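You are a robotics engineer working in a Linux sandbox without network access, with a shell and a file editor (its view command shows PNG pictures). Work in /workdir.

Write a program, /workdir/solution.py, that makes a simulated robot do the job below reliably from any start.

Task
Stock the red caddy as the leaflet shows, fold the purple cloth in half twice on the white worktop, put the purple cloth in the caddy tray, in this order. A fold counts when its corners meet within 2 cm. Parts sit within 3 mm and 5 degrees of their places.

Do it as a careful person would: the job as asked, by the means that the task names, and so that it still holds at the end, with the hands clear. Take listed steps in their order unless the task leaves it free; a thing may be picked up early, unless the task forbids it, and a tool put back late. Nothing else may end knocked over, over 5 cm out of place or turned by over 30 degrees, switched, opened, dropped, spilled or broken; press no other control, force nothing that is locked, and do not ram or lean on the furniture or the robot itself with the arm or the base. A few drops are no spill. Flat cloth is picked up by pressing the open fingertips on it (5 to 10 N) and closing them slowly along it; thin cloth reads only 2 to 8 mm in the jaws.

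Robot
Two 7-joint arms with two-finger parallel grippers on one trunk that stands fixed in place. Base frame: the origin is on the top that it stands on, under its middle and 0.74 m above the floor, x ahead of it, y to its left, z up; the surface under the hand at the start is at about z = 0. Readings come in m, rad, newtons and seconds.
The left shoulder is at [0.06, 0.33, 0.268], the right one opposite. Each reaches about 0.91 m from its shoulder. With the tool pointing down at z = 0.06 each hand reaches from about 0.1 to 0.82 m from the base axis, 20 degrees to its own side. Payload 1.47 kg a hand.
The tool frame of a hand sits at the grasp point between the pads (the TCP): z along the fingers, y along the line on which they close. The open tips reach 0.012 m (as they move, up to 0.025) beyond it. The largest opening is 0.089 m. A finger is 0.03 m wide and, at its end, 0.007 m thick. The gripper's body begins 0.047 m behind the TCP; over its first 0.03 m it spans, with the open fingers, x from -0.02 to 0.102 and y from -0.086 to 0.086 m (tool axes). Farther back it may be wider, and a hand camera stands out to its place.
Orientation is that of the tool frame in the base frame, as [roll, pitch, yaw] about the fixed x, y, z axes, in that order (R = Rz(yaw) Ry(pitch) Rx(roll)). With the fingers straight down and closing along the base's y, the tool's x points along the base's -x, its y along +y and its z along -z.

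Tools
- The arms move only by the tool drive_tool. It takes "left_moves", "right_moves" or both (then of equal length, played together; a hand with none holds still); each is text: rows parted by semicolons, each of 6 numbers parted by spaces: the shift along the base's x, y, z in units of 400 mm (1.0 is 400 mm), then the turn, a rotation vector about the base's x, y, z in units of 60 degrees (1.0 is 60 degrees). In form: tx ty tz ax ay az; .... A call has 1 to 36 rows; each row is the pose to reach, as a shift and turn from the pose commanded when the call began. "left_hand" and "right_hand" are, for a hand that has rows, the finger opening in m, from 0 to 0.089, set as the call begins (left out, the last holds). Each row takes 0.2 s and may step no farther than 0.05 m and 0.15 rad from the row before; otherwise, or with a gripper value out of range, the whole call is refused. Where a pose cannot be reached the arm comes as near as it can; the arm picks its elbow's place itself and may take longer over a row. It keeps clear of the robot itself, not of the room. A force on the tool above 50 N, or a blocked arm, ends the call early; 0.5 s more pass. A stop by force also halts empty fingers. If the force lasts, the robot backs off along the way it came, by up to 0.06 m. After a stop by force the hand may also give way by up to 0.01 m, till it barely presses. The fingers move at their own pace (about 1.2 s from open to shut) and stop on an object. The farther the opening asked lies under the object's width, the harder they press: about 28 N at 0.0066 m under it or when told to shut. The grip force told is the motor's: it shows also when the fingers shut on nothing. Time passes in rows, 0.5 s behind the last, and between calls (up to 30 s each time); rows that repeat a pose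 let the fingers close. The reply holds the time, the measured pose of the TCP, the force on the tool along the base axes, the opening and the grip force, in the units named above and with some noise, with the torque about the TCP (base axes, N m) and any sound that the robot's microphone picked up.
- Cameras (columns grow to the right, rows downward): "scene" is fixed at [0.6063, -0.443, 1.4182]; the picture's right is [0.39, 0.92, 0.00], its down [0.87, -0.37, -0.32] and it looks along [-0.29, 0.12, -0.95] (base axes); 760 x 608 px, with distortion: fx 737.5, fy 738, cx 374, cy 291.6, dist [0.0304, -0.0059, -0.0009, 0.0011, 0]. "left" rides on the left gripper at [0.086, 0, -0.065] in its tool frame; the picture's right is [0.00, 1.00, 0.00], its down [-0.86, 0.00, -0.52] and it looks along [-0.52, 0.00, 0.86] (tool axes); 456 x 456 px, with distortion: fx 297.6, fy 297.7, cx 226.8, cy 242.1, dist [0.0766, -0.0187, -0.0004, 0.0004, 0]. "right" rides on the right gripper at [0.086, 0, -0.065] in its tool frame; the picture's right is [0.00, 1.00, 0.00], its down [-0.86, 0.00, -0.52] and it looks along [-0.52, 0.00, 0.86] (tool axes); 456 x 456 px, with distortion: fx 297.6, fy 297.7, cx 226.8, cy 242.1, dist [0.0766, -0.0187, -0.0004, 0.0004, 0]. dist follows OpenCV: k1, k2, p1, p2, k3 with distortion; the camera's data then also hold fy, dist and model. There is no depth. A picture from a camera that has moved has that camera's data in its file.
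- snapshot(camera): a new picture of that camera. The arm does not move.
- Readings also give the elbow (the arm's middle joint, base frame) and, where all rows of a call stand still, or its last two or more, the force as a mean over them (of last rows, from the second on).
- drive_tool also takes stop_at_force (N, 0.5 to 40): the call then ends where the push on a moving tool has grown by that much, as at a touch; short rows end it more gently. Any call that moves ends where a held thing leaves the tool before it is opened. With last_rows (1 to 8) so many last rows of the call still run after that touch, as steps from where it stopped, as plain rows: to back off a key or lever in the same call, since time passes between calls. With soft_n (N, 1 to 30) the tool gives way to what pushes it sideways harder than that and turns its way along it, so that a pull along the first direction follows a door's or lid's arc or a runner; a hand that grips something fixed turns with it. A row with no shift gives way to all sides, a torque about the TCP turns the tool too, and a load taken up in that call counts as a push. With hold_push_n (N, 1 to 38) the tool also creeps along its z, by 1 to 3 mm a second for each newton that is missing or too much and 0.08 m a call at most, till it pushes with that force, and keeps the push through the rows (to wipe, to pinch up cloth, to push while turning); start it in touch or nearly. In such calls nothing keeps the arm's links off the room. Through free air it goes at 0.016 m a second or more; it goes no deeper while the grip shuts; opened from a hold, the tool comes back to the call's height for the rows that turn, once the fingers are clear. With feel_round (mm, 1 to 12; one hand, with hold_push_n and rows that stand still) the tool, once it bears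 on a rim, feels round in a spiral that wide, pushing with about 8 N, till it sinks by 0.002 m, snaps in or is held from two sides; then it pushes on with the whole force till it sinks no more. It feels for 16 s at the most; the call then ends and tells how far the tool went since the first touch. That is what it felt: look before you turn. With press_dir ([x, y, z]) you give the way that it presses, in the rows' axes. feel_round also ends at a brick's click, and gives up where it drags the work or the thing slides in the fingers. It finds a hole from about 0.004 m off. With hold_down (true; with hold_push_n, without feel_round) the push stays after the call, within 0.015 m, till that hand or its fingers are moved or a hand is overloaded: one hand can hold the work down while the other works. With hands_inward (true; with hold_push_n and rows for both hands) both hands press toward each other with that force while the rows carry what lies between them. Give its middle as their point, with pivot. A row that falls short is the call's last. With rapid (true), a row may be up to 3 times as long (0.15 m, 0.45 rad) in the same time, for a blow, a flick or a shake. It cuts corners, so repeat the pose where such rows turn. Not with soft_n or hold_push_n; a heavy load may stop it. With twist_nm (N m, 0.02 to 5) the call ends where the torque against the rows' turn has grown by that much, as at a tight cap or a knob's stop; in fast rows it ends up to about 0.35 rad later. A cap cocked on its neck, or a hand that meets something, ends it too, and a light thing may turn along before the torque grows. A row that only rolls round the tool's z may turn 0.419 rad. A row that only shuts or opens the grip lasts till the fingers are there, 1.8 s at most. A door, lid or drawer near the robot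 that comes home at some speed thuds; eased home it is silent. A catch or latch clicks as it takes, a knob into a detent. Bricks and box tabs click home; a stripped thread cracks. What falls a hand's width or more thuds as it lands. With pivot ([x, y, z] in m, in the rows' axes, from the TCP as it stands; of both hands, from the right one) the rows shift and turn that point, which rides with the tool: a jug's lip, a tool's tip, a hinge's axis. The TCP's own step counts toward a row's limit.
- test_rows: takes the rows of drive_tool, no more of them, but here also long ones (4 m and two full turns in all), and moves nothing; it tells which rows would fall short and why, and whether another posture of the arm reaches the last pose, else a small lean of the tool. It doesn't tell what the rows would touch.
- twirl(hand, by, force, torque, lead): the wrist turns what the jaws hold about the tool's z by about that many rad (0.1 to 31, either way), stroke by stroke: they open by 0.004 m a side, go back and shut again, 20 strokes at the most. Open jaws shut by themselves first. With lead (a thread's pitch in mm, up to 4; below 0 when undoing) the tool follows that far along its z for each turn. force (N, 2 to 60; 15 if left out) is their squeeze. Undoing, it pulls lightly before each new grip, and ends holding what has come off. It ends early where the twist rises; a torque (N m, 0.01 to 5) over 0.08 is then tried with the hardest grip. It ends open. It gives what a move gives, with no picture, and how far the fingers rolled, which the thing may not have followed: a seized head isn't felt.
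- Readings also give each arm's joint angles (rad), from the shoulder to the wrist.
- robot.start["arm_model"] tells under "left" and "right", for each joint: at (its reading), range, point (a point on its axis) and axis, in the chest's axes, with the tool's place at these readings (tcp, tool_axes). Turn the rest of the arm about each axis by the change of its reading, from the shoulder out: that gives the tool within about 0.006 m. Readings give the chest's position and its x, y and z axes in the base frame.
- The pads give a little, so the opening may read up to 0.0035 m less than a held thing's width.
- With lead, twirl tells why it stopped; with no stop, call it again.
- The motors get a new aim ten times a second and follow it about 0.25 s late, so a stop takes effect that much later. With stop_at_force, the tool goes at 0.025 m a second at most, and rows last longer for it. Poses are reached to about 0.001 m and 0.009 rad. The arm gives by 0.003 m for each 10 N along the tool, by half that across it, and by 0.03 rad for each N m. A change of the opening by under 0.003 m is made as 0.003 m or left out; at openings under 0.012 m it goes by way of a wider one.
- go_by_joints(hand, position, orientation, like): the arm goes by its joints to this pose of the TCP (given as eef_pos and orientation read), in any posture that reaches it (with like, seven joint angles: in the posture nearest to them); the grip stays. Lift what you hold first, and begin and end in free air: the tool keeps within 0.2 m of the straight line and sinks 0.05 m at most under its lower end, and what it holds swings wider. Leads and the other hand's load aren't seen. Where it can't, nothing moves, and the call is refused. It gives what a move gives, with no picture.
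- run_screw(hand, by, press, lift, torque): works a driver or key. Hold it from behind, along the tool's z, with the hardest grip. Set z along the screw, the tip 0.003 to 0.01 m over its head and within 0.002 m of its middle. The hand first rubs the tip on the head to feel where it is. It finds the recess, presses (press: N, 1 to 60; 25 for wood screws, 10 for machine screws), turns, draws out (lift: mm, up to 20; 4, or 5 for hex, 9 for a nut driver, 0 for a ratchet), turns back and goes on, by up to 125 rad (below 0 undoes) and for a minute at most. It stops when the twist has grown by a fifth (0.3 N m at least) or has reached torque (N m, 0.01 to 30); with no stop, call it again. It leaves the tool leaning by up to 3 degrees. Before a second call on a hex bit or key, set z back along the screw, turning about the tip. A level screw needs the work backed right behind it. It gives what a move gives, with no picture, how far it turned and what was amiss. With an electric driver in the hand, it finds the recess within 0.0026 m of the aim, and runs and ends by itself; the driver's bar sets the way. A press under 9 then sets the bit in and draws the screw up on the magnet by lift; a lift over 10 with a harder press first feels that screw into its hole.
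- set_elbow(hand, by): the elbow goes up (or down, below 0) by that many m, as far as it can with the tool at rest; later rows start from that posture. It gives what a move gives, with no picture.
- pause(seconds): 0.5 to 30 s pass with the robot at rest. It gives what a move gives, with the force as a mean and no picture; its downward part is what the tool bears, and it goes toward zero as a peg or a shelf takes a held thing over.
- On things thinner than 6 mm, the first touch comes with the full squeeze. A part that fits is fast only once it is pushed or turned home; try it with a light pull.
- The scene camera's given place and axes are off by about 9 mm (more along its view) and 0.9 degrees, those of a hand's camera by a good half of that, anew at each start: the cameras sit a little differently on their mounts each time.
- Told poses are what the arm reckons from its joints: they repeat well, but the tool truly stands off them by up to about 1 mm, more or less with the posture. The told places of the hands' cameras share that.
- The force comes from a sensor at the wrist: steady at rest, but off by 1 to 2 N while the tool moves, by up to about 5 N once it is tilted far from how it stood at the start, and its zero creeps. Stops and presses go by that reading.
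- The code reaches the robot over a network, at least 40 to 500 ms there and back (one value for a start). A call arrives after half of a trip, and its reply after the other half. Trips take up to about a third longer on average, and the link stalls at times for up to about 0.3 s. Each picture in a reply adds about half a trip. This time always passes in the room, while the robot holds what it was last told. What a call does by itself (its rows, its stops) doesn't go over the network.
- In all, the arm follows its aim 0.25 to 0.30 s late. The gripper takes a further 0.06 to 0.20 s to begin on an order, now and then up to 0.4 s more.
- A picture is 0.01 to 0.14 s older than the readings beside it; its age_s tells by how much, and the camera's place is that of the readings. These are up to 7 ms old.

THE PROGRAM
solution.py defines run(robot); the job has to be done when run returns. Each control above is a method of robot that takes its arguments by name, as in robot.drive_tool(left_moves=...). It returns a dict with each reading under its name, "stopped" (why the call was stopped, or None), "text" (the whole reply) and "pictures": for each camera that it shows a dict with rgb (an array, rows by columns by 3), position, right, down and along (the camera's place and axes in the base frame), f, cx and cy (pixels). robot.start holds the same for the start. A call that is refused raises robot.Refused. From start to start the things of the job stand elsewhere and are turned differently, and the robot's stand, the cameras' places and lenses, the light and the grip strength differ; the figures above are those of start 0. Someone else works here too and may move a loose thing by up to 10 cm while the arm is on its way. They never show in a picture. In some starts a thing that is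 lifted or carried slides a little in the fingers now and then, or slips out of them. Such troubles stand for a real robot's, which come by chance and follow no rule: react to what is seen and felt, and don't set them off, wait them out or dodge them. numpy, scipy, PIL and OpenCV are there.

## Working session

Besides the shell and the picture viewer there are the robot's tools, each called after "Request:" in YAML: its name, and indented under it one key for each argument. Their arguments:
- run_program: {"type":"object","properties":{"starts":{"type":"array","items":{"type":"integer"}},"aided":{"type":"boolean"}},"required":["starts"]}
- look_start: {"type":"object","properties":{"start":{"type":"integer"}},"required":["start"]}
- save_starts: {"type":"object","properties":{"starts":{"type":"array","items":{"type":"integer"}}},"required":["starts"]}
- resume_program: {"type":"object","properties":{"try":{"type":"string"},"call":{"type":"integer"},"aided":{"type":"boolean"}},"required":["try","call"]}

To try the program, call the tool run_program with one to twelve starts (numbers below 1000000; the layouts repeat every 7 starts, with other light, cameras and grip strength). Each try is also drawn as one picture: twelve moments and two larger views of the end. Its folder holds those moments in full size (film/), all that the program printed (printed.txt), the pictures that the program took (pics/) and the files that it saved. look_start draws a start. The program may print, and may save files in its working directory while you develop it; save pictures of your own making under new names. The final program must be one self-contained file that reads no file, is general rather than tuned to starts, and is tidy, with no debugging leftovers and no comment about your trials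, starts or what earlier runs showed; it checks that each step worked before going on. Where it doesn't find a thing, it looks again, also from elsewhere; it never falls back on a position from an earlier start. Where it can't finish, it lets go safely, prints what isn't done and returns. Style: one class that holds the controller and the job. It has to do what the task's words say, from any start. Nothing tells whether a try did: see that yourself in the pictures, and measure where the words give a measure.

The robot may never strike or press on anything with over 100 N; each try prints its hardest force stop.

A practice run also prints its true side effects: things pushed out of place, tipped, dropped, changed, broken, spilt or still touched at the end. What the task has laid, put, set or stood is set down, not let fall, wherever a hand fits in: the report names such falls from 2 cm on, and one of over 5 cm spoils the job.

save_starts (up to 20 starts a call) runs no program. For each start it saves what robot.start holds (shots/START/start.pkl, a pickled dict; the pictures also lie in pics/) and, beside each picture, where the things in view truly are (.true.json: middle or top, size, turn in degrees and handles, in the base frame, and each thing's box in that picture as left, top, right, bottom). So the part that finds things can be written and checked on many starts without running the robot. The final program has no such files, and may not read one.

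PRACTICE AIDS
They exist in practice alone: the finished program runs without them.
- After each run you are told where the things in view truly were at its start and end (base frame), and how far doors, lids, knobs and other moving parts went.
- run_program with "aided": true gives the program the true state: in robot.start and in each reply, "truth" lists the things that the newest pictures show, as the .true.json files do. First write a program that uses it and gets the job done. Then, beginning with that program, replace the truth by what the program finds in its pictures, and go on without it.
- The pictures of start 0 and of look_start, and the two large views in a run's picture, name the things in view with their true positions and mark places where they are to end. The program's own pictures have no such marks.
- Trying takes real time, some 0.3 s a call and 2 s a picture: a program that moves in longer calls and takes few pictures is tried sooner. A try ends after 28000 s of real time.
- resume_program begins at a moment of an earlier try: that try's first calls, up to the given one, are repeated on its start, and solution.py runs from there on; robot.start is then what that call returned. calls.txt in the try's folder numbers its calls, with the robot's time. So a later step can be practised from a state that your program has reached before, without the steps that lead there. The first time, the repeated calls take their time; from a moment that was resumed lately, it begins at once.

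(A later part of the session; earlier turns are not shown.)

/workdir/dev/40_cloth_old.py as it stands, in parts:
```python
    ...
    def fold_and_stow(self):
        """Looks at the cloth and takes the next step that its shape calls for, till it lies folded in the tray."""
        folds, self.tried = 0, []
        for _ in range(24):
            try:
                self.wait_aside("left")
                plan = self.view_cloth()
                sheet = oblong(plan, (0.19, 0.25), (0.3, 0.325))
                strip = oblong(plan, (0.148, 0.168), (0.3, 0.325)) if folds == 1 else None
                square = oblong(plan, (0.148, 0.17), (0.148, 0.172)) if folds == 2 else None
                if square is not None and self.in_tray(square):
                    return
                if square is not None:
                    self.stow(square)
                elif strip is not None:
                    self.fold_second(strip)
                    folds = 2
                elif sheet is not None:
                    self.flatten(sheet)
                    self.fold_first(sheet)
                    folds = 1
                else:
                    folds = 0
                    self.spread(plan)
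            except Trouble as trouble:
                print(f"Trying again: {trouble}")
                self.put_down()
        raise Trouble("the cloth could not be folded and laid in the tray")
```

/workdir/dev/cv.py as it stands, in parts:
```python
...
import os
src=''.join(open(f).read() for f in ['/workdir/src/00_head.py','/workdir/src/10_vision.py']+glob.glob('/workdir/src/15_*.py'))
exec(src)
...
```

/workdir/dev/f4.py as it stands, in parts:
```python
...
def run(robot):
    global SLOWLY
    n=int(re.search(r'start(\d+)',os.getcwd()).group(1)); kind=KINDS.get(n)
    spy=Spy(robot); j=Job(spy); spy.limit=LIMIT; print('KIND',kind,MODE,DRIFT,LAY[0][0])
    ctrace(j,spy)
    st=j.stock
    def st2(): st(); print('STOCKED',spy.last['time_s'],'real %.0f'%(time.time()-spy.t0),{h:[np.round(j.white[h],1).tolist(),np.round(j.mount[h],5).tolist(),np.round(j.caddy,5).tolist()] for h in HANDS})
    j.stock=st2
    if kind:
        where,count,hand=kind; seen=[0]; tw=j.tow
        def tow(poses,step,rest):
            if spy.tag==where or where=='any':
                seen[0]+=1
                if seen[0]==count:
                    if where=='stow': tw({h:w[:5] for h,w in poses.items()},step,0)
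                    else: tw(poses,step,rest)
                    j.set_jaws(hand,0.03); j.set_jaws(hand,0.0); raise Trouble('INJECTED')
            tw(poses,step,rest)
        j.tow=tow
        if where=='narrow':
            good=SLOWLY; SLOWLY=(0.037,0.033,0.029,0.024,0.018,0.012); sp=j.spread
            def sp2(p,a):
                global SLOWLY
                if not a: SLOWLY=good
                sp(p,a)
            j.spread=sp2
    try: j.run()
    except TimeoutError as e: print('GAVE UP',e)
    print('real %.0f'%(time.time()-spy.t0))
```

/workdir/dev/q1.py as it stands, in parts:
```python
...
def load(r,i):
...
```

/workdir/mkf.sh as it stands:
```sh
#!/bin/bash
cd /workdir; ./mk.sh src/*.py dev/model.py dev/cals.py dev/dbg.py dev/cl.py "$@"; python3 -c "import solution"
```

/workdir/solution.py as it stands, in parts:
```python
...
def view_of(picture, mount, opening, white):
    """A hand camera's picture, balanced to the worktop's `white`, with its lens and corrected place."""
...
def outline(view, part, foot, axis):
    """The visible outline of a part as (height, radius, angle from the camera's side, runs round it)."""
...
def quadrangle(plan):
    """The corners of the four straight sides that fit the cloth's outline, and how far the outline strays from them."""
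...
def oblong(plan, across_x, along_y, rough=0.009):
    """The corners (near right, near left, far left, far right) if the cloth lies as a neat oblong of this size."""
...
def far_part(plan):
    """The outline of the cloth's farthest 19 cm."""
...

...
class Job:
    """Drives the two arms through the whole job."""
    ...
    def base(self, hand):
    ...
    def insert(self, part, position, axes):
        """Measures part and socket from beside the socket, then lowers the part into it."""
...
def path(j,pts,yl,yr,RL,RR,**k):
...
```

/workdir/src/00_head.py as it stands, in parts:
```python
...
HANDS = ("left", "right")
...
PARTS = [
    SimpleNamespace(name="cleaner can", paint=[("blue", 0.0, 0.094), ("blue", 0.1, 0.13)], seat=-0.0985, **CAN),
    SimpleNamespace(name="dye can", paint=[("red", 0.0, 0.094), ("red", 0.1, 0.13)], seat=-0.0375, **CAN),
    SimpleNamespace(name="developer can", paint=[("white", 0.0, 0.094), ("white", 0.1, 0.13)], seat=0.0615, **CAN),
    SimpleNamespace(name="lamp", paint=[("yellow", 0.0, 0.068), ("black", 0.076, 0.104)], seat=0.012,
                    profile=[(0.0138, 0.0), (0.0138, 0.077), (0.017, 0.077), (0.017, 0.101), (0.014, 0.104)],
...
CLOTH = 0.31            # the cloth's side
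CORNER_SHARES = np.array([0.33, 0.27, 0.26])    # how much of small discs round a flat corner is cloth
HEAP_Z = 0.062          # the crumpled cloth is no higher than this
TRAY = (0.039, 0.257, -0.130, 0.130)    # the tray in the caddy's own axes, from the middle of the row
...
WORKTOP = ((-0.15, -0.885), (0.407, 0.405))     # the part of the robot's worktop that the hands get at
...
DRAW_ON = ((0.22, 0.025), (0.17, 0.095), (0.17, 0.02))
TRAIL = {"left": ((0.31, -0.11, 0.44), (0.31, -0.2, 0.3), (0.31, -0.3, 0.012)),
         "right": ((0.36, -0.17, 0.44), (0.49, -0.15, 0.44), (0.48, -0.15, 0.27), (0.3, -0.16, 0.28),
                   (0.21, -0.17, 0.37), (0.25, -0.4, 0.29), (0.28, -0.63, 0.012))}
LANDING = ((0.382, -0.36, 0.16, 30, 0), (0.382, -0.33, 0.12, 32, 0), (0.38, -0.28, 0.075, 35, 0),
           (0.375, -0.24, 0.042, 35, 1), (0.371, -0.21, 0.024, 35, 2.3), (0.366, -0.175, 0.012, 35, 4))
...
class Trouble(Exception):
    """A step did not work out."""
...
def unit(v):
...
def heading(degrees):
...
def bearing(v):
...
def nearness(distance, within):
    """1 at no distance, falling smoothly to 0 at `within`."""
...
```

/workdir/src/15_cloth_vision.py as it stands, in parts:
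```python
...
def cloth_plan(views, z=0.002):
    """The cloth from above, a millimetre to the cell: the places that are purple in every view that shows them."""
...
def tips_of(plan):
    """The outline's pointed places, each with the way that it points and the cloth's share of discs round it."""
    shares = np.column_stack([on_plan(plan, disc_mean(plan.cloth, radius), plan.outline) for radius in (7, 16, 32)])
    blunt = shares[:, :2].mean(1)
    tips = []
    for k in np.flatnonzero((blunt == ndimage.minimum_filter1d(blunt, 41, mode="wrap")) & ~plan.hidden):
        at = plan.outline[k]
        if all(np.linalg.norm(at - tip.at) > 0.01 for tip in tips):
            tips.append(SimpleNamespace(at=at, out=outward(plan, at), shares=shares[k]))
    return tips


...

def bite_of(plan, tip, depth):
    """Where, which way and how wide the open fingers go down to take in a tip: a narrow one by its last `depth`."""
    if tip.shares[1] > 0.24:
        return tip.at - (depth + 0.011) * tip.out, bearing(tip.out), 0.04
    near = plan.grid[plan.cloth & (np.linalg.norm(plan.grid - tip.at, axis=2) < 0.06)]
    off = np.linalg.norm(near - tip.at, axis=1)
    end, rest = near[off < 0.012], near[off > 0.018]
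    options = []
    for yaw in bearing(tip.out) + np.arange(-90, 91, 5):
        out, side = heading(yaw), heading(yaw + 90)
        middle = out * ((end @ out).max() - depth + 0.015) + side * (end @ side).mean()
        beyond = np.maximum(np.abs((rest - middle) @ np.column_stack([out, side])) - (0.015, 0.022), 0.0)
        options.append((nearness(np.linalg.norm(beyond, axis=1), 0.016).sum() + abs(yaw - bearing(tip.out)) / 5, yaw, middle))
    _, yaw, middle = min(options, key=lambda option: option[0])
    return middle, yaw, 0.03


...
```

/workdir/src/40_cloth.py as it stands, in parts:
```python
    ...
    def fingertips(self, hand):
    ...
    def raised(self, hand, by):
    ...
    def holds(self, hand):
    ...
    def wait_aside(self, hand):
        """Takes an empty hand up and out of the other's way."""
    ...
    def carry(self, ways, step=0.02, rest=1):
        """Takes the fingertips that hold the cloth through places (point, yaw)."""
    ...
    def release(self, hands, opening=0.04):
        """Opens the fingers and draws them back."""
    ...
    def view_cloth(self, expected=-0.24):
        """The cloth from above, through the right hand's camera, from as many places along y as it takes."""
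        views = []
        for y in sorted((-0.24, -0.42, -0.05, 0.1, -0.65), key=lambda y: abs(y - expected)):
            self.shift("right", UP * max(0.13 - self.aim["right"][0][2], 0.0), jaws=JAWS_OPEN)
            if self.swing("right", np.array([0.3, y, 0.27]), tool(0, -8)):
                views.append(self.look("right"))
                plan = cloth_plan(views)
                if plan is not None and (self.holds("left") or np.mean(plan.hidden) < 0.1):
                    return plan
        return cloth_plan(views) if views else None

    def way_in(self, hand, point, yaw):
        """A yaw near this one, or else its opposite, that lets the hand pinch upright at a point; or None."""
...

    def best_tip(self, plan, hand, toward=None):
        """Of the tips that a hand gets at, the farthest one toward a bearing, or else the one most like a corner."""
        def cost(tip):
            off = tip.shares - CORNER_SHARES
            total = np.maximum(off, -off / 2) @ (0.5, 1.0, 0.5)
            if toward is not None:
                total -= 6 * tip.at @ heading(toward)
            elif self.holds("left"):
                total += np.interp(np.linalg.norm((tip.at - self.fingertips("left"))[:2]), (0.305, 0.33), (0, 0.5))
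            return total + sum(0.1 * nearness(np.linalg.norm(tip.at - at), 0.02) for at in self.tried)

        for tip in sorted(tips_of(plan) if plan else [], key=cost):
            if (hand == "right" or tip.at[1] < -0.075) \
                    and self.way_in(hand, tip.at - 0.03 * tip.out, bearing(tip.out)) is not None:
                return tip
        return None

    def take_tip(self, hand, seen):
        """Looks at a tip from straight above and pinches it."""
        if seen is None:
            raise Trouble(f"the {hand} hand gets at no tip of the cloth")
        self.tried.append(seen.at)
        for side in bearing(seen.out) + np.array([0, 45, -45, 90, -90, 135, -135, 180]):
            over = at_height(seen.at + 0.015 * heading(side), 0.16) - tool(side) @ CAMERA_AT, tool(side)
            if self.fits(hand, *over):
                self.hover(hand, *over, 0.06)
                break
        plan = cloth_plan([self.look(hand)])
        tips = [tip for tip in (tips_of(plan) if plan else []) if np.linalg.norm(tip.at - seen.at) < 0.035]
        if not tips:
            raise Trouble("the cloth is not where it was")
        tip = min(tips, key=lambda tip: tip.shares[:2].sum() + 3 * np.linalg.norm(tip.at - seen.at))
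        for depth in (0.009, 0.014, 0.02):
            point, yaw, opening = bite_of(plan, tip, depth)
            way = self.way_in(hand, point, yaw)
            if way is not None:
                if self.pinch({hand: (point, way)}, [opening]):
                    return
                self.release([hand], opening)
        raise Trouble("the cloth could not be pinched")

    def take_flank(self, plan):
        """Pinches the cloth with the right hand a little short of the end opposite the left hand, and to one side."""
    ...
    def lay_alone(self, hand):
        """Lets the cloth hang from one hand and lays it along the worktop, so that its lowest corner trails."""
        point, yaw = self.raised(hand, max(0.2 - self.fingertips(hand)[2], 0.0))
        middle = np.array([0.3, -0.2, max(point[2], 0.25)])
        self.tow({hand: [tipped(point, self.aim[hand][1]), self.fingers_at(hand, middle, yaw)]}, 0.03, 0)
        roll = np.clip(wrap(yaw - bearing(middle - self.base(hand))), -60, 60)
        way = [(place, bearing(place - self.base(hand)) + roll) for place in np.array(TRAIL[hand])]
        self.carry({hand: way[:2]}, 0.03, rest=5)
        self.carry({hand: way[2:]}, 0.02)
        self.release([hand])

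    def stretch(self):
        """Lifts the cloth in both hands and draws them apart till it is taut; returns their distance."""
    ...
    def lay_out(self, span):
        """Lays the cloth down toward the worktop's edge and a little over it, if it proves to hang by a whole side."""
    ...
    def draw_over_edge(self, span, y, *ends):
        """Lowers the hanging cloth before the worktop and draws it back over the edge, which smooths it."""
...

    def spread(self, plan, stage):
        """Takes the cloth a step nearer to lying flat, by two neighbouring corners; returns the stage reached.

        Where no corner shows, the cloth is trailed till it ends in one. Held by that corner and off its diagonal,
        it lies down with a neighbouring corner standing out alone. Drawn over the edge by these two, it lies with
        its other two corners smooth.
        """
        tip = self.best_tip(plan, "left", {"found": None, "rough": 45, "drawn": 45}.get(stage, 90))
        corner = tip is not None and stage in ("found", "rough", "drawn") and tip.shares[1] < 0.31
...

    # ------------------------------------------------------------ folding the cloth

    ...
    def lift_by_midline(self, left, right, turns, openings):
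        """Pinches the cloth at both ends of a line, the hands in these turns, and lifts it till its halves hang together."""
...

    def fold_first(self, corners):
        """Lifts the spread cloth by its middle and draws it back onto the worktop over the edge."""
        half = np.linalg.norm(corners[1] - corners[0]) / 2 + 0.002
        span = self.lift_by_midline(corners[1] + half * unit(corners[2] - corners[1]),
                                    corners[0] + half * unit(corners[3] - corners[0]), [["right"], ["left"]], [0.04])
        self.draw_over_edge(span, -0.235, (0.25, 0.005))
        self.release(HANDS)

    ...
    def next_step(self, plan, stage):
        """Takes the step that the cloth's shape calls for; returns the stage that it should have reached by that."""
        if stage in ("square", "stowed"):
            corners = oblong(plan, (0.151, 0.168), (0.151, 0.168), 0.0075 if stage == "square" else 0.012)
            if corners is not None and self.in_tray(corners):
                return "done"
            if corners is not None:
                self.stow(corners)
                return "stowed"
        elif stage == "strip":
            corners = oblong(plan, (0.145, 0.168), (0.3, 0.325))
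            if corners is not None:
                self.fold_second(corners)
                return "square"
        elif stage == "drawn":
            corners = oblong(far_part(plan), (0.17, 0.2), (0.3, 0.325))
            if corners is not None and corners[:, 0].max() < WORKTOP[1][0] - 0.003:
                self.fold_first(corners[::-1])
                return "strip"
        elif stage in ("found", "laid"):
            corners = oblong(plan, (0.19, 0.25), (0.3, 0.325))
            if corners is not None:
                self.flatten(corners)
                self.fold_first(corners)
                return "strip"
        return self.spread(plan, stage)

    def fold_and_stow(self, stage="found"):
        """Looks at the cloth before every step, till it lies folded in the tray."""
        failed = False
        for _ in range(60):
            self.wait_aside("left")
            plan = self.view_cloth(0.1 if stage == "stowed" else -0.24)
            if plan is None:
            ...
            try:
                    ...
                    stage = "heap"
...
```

View /workdir/v/a.png

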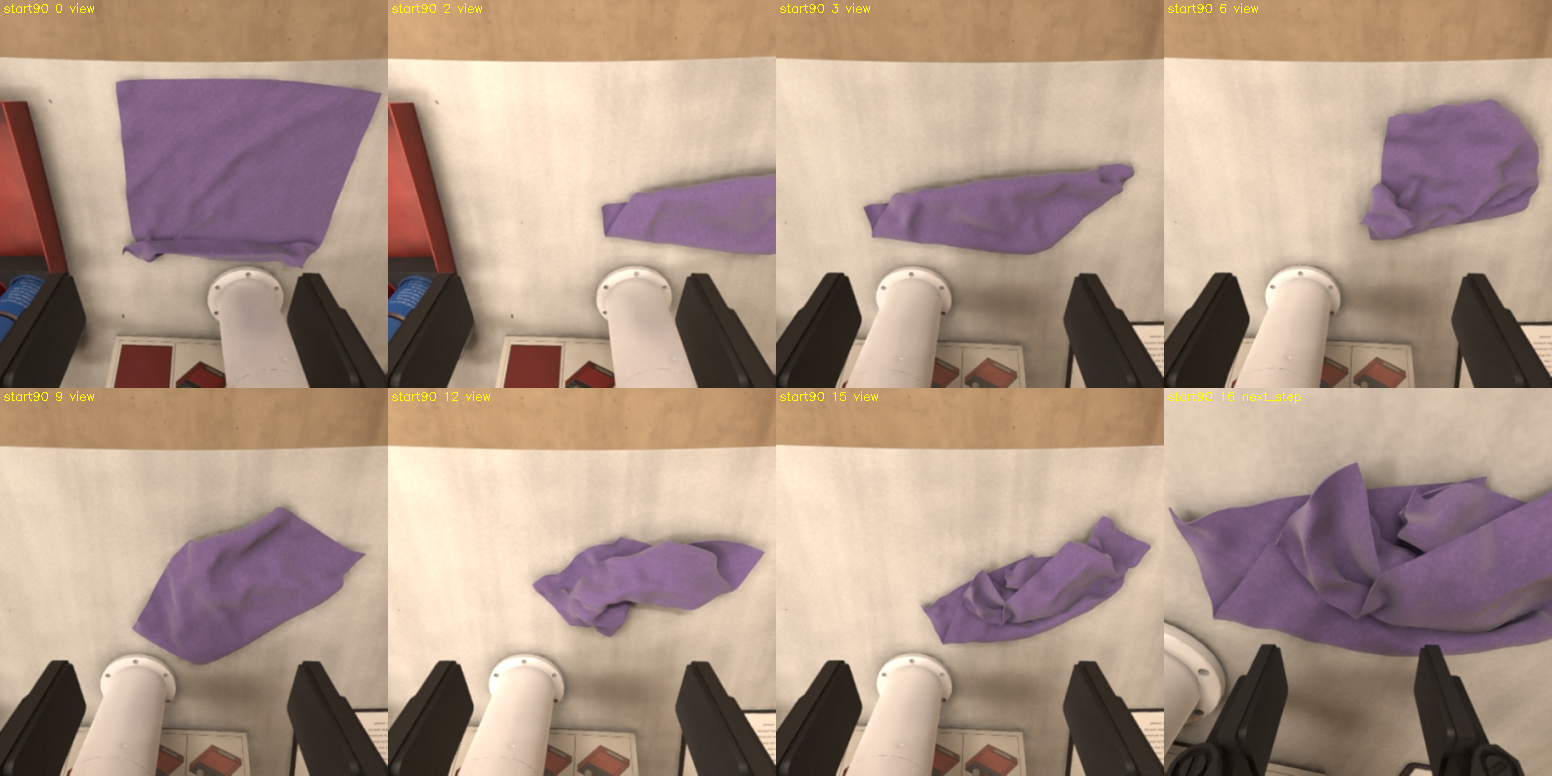

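```bash
cd /workdir; python3 - <<'E'
p='src/00_head.py'; s=open(p).read()
a=s.index('TRAIL = '); b=s.index('LANDING =')
s=s[:a]+'''TRAIL = {"left": ((-0.11, 0.44), (-0.2, 0.3), (-0.3, 0.012)), "right": ((-0.1, 0.45), (-0.25, 0.32), (-0.58, 0.012))}
'''+s[b:]
s=s.replace('CORNER_SHARES = np.array([0.33, 0.27, 0.26])    # how much of small discs round a flat corner is cloth\n','CORNER = 0.345          # no more than this share of a small disc round a corner is cloth\n')
open(p,'w').write(s)

p='src/15_cloth_vision.py'; s=open(p).read()
s=s.replace("for radius in (7, 16, 32)])","for radius in (7, 16)])").replace("blunt = shares[:, :2].mean(1)","blunt = shares.mean(1)")
open(p,'w').write(s)

p='src/40_cloth.py'; s=open(p).read()
s=s.replace('''        way = [(place, bearing(place - self.base(hand)) + roll) for place in np.array(TRAIL[hand])]
        self.carry({hand: way[:2]}, 0.03, rest=5)
        self.carry({hand: way[2:]}, 0.02)
''','''        way = [(np.array([0.325, y, z]), bearing((0.325, y, 0.0) - self.base(hand)) + roll) for y, z in TRAIL[hand]]
        self.carry({hand: way[:1]}, 0.03, rest=6)
        self.carry({hand: way[1:]}, 0.02)
''')
s=s.replace("tip.shares[:2].sum()","tip.shares.sum()")
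a=s.index('    def best_tip('); b=s.index('    def take_tip(')
s=s[:a]+'''    def best_tip(self, plan, hand, toward, weight=2.0):
        """Of the tips that a hand gets at, one that is like a corner and far toward a bearing; or None."""
        def cost(tip):
            return (np.interp(tip.shares[1], (0.1, 0.21, 0.29, 0.5), (0.2, 0, 0, 0.8)) - weight * tip.at @ heading(toward)
                    + sum(0.3 * nearness(np.linalg.norm(tip.at - at), 0.03) for at in self.tried))

        for tip in sorted(tips_of(plan) if plan else [], key=cost):
            if (hand == "right" or tip.at[1] < -0.075) \\
                    and self.way_in(hand, tip.at - 0.03 * tip.out, bearing(tip.out)) is not None:
                return tip
        return None

'''+s[b:]
a=s.index('    def spread('); b=s.index('    # ------------------------------------------------------------ folding the cloth')
s=s[:a]+'''    def take_second(self):
        """Pinches the cloth beside the left hand with the right one; returns whether it got a corner within a side."""
        plan = self.view_cloth(-0.3)
        if plan is None:
            raise Trouble("the cloth was not found")
        tip = self.best_tip(plan, "right", -20)
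        if tip is not None and tip.shares[1] < CORNER and np.linalg.norm((tip.at - self.fingertips("left"))[:2]) < 0.33:
            self.take_tip("right", tip)
            return True
        self.take_flank(plan)
        return False

    def spread(self, plan, stage):
        """Takes the cloth a step nearer to lying flat; returns the stage that it should have reached by that.

        A heap that shows no corner is trailed out long. Held at one end and off its diagonal, the cloth lies down
        with a neighbouring corner standing out alone. Held by neighbouring corners, it lies down flat.
        """
        tip = self.best_tip(plan, "left", 60)
        corner = tip is not None and tip.shares[1] < CORNER and stage in ("found", "rough", "drawn")
        if not corner and (tip is None or tip.at[1] - plan.outline[:, 1].min() < 0.27 or stage in ("strip", "laid")):
            self.take_tip("right", self.best_tip(plan, "right", 90, 8.0))
            self.lay_alone("right")
            return "heap"
        self.wait_aside("right")
        self.take_tip("left", tip)
        self.carry({"left": [self.raised("left", 0.03), ((0.35, -0.12, 0.05), 10)]}, 0.015)
        pair, span = self.take_second(), self.stretch()
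        if stage == "found" and pair and 0.25 < span < 0.305 and self.lay_out(span):
            return "laid"
        if not pair or span > 0.305:
            self.draw_over_edge(span, -0.135 - span / 2, (0.17, 0.005))
            self.release(["right"])
            self.take_tip("right", self.best_tip(self.view_cloth(), "right", 20, 6.0))
            span = self.stretch()
        self.draw_over_edge(span, -0.15 - max(span, 0.28) / 2, *DRAW_ON)
        self.release(HANDS)
        return "drawn" if 0.255 < span < 0.305 else "rough"

'''+s[b:]
s=s.replace('''        corner = tip is not None and tip.shares[1] < CORNER and stage in ("found", "rough", "drawn")
        if not corner and (tip is None or tip.at[1] - plan.outline[:, 1].min() < 0.27 or stage in ("strip", "laid")):''','''        corner = tip is not None and tip.shares[1] < CORNER and stage in ("found", "laid", "rough", "drawn")
        if not corner and (tip is None or tip.at[1] - plan.outline[:, 1].min() < 0.27 or stage == "strip"):''')
open(p,'w').write(s)
E
cat > dev/p4.py <<'E'
import os,re
LIMIT=2400
KINDS={110:('lay_out',2,'left'),111:('stretch',3,'right'),112:('fold_first',2,'left'),113:('fold_first',1,'right'),114:('lay_out',1,'right'),115:('stretch',2,'left')}
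KINDS.update({n:('stow',1,'right') for n in range(116,119)})
KINDS.update({119:('fold_second',1,'left'),120:('fold_second',2,'right')})
E
sed -i "s/print('KIND',kind,MODE,DRIFT,LAY\[0\]\[0\])/print('KIND',kind)/" dev/f4.py; ./mkf.sh dev/p4.py dev/f4.py
cat > /tmp/t.py <<'E'
import sys; sys.path.insert(0,'/workdir')
import numpy as np, pickle, glob, builtins
import solution as S
from solution import *
print=builtins.print
st=pickle.load(open(glob.glob('/workdir/shots/*/start.pkl')[0],'rb'))
class R: start=st
def test(run,i,hand,toward,w=2.0):
    p=pickle.load(open(glob.glob('/workdir/runs/%s/s%03d_*.pkl'%(run,i))[0],'rb'))
    j=Job(R()); j.state=p['state']; e=p['extra']; j.caddy=e['caddy']; j.stocked=list(PARTS)
    v=view_of(p,e['mount']['right'],p['state']['right_width'],e['white']['right']); pl=cloth_plan([v])
    t=j.best_tip(pl,hand,toward,w); print(run,i,hand,None if t is None else (t.at[:2],t.shares))
for r,a,b in (('082_start99',65,67),('074_start97',30,32),('074_start94',29,31),('074_start90',29,31),('074_start86',55,57)):
    test(r,a,'left',60); test(r,b,'right',-20)
test('086_start90',0,'left',60)
E
python3 /tmp/t.py
```

```text
082_start99 65 left (array([ 0.338, -0.239]), array([0.396 , 0.2447], dtype=float32))
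082_start99 67 right (array([ 0.404, -0.31 ]), array([0.3356, 0.2886], dtype=float32))
074_start97 30 left (array([ 0.335, -0.24 ]), array([0.3356, 0.2146], dtype=float32))
074_start97 32 right (array([ 0.332, -0.391]), array([0.302 , 0.2773], dtype=float32))
074_start94 29 left (array([ 0.334, -0.241]), array([0.3423, 0.2171], dtype=float32))
074_start94 31 right (array([ 0.333, -0.39 ]), array([0.3423, 0.2936], dtype=float32))
074_start90 29 left (array([ 0.336, -0.241]), array([0.349 , 0.2196], dtype=float32))
074_start90 31 right (array([ 0.334, -0.394]), array([0.3691, 0.3024], dtype=float32))
074_start86 55 left (array([ 0.334, -0.24 ]), array([0.3423, 0.2171], dtype=float32))
074_start86 57 right (array([ 0.333, -0.389]), array([0.3557, 0.2974], dtype=float32))
086_start90 0 left (array([ 0.391, -0.15 ]), array([0.3423, 0.3162], dtype=float32))
```

```bash
cd /workdir; python3 - <<'E'
p='src/40_cloth.py'; s=open(p).read()
s=s.replace('''        for y in sorted((-0.24, -0.42, -0.05, 0.1, -0.65), key=lambda y: abs(y - expected)):
''','''        others = (-0.44, -0.65) if self.holds("left") else (-0.44, -0.24, -0.05, 0.1, -0.65)
        for y in (expected, *(y for y in others if y != expected)):
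''')
s=s.replace('''if plan is not None and (self.holds("left") or np.mean(plan.hidden) < 0.1):''','''if plan is not None and np.mean(plan.hidden) < 0.03:''')
s=s.replace("plan = self.view_cloth(-0.3)","plan = self.view_cloth()")
s=s.replace('''self.view_cloth(0.1 if stage == "stowed" else -0.24)''','''self.view_cloth({"stowed": 0.1, "drawn": -0.3, "rough": -0.3}.get(stage, -0.24))''')
open(p,'w').write(s)
E
./mkf.sh dev/p4.py dev/f4.py
cat > /tmp/t.py <<'E'
import sys; sys.path.insert(0,'/workdir')
import numpy as np, pickle, glob, builtins
from solution import *
print=builtins.print
def test(run,i):
    p=pickle.load(open(glob.glob('/workdir/runs/%s/s%03d_*.pkl'%(run,i))[0],'rb')); e=p['extra']
    v=view_of(p,e['mount']['right'],p['state']['right_width'],e['white']['right']); pl=cloth_plan([v]); print(run,i,pl.hidden.mean()); return pl
for r,a in (('082_start99',65),('082_start99',67),('074_start97',32),('074_start94',35),('074_start94',36),('074_start94',40)): test(r,a)
pl=test('086_start90',0); print(quadrangle(far_part(pl)), oblong(far_part(pl),(0.17,0.2),(0.3,0.325)))
E
python3 /tmp/t.py
```

```text
082_start99 65 0.0
082_start99 67 0.0
074_start97 32 0.0
074_start94 35 0.0
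074_start94 36 0.0
074_start94 40 0.0
086_start90 0 0.04649042844120328
(array([[ 0.206 , -0.4408,  0.    ],
       [ 0.3869, -0.4638,  0.    ],
       [ 0.3991, -0.1507,  0.    ],
       [ 0.206 , -0.1466,  0.    ]]), 0.008438770878459956) None
```

```bash
cd /workdir; python3 - <<'E'
p='src/40_cloth.py'; s=open(p).read()
s=s.replace('''            corners = oblong(far_part(plan), (0.17, 0.2), (0.3, 0.325))
            if corners is not None and corners[:, 0].max() < WORKTOP[1][0] - 0.003:
                self.fold_first(corners[::-1])
''','''            corners = oblong(far_part(plan), (0.165, 0.2), (0.288, 0.325), 0.012)
            if corners is not None and plan.outline[:, 0].max() < WORKTOP[1][0] - 0.003:
                corners = at_outline(plan, corners)
                self.fold_first(corners[[2, 3]], corners[[1, 0]], 0.0)
''')
s=s.replace('''                self.fold_first(corners)
''','''                self.fold_first(corners[[1, 0]], corners[[2, 3]], 0.002)
''')
a=s.index('    def fold_first('); b=s.index('        self.draw_over_edge(span, -0.235')
s=s[:a]+'''    def fold_first(self, hem, beyond, extra):
        """Lifts the spread cloth by its middle and draws it back onto the worktop over the edge.

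        The middle is measured from a hem's left and right corner toward places beyond them on the cloth's sides.
        """
        half = np.linalg.norm(hem[0] - hem[1]) / 2 + extra
        span = self.lift_by_midline(*(hem + half * unit(beyond - hem)), [["right"], ["left"]], [0.04])
'''+s[b:]
open(p,'w').write(s)
p='src/15_cloth_vision.py'; s=open(p).read()
s=s.replace('''def bite_of(''','''def at_outline(plan, points):
    return plan.outline[cdist(points, plan.outline).argmin(1)]


def bite_of(''')
open(p,'w').write(s)
E
sed -i 's/corners = at_outline(plan, corners)/corners = at_outline(far_part(plan), corners)/' src/40_cloth.py
./mkf.sh dev/p4.py dev/f4.py
```

```text
(no output)
```

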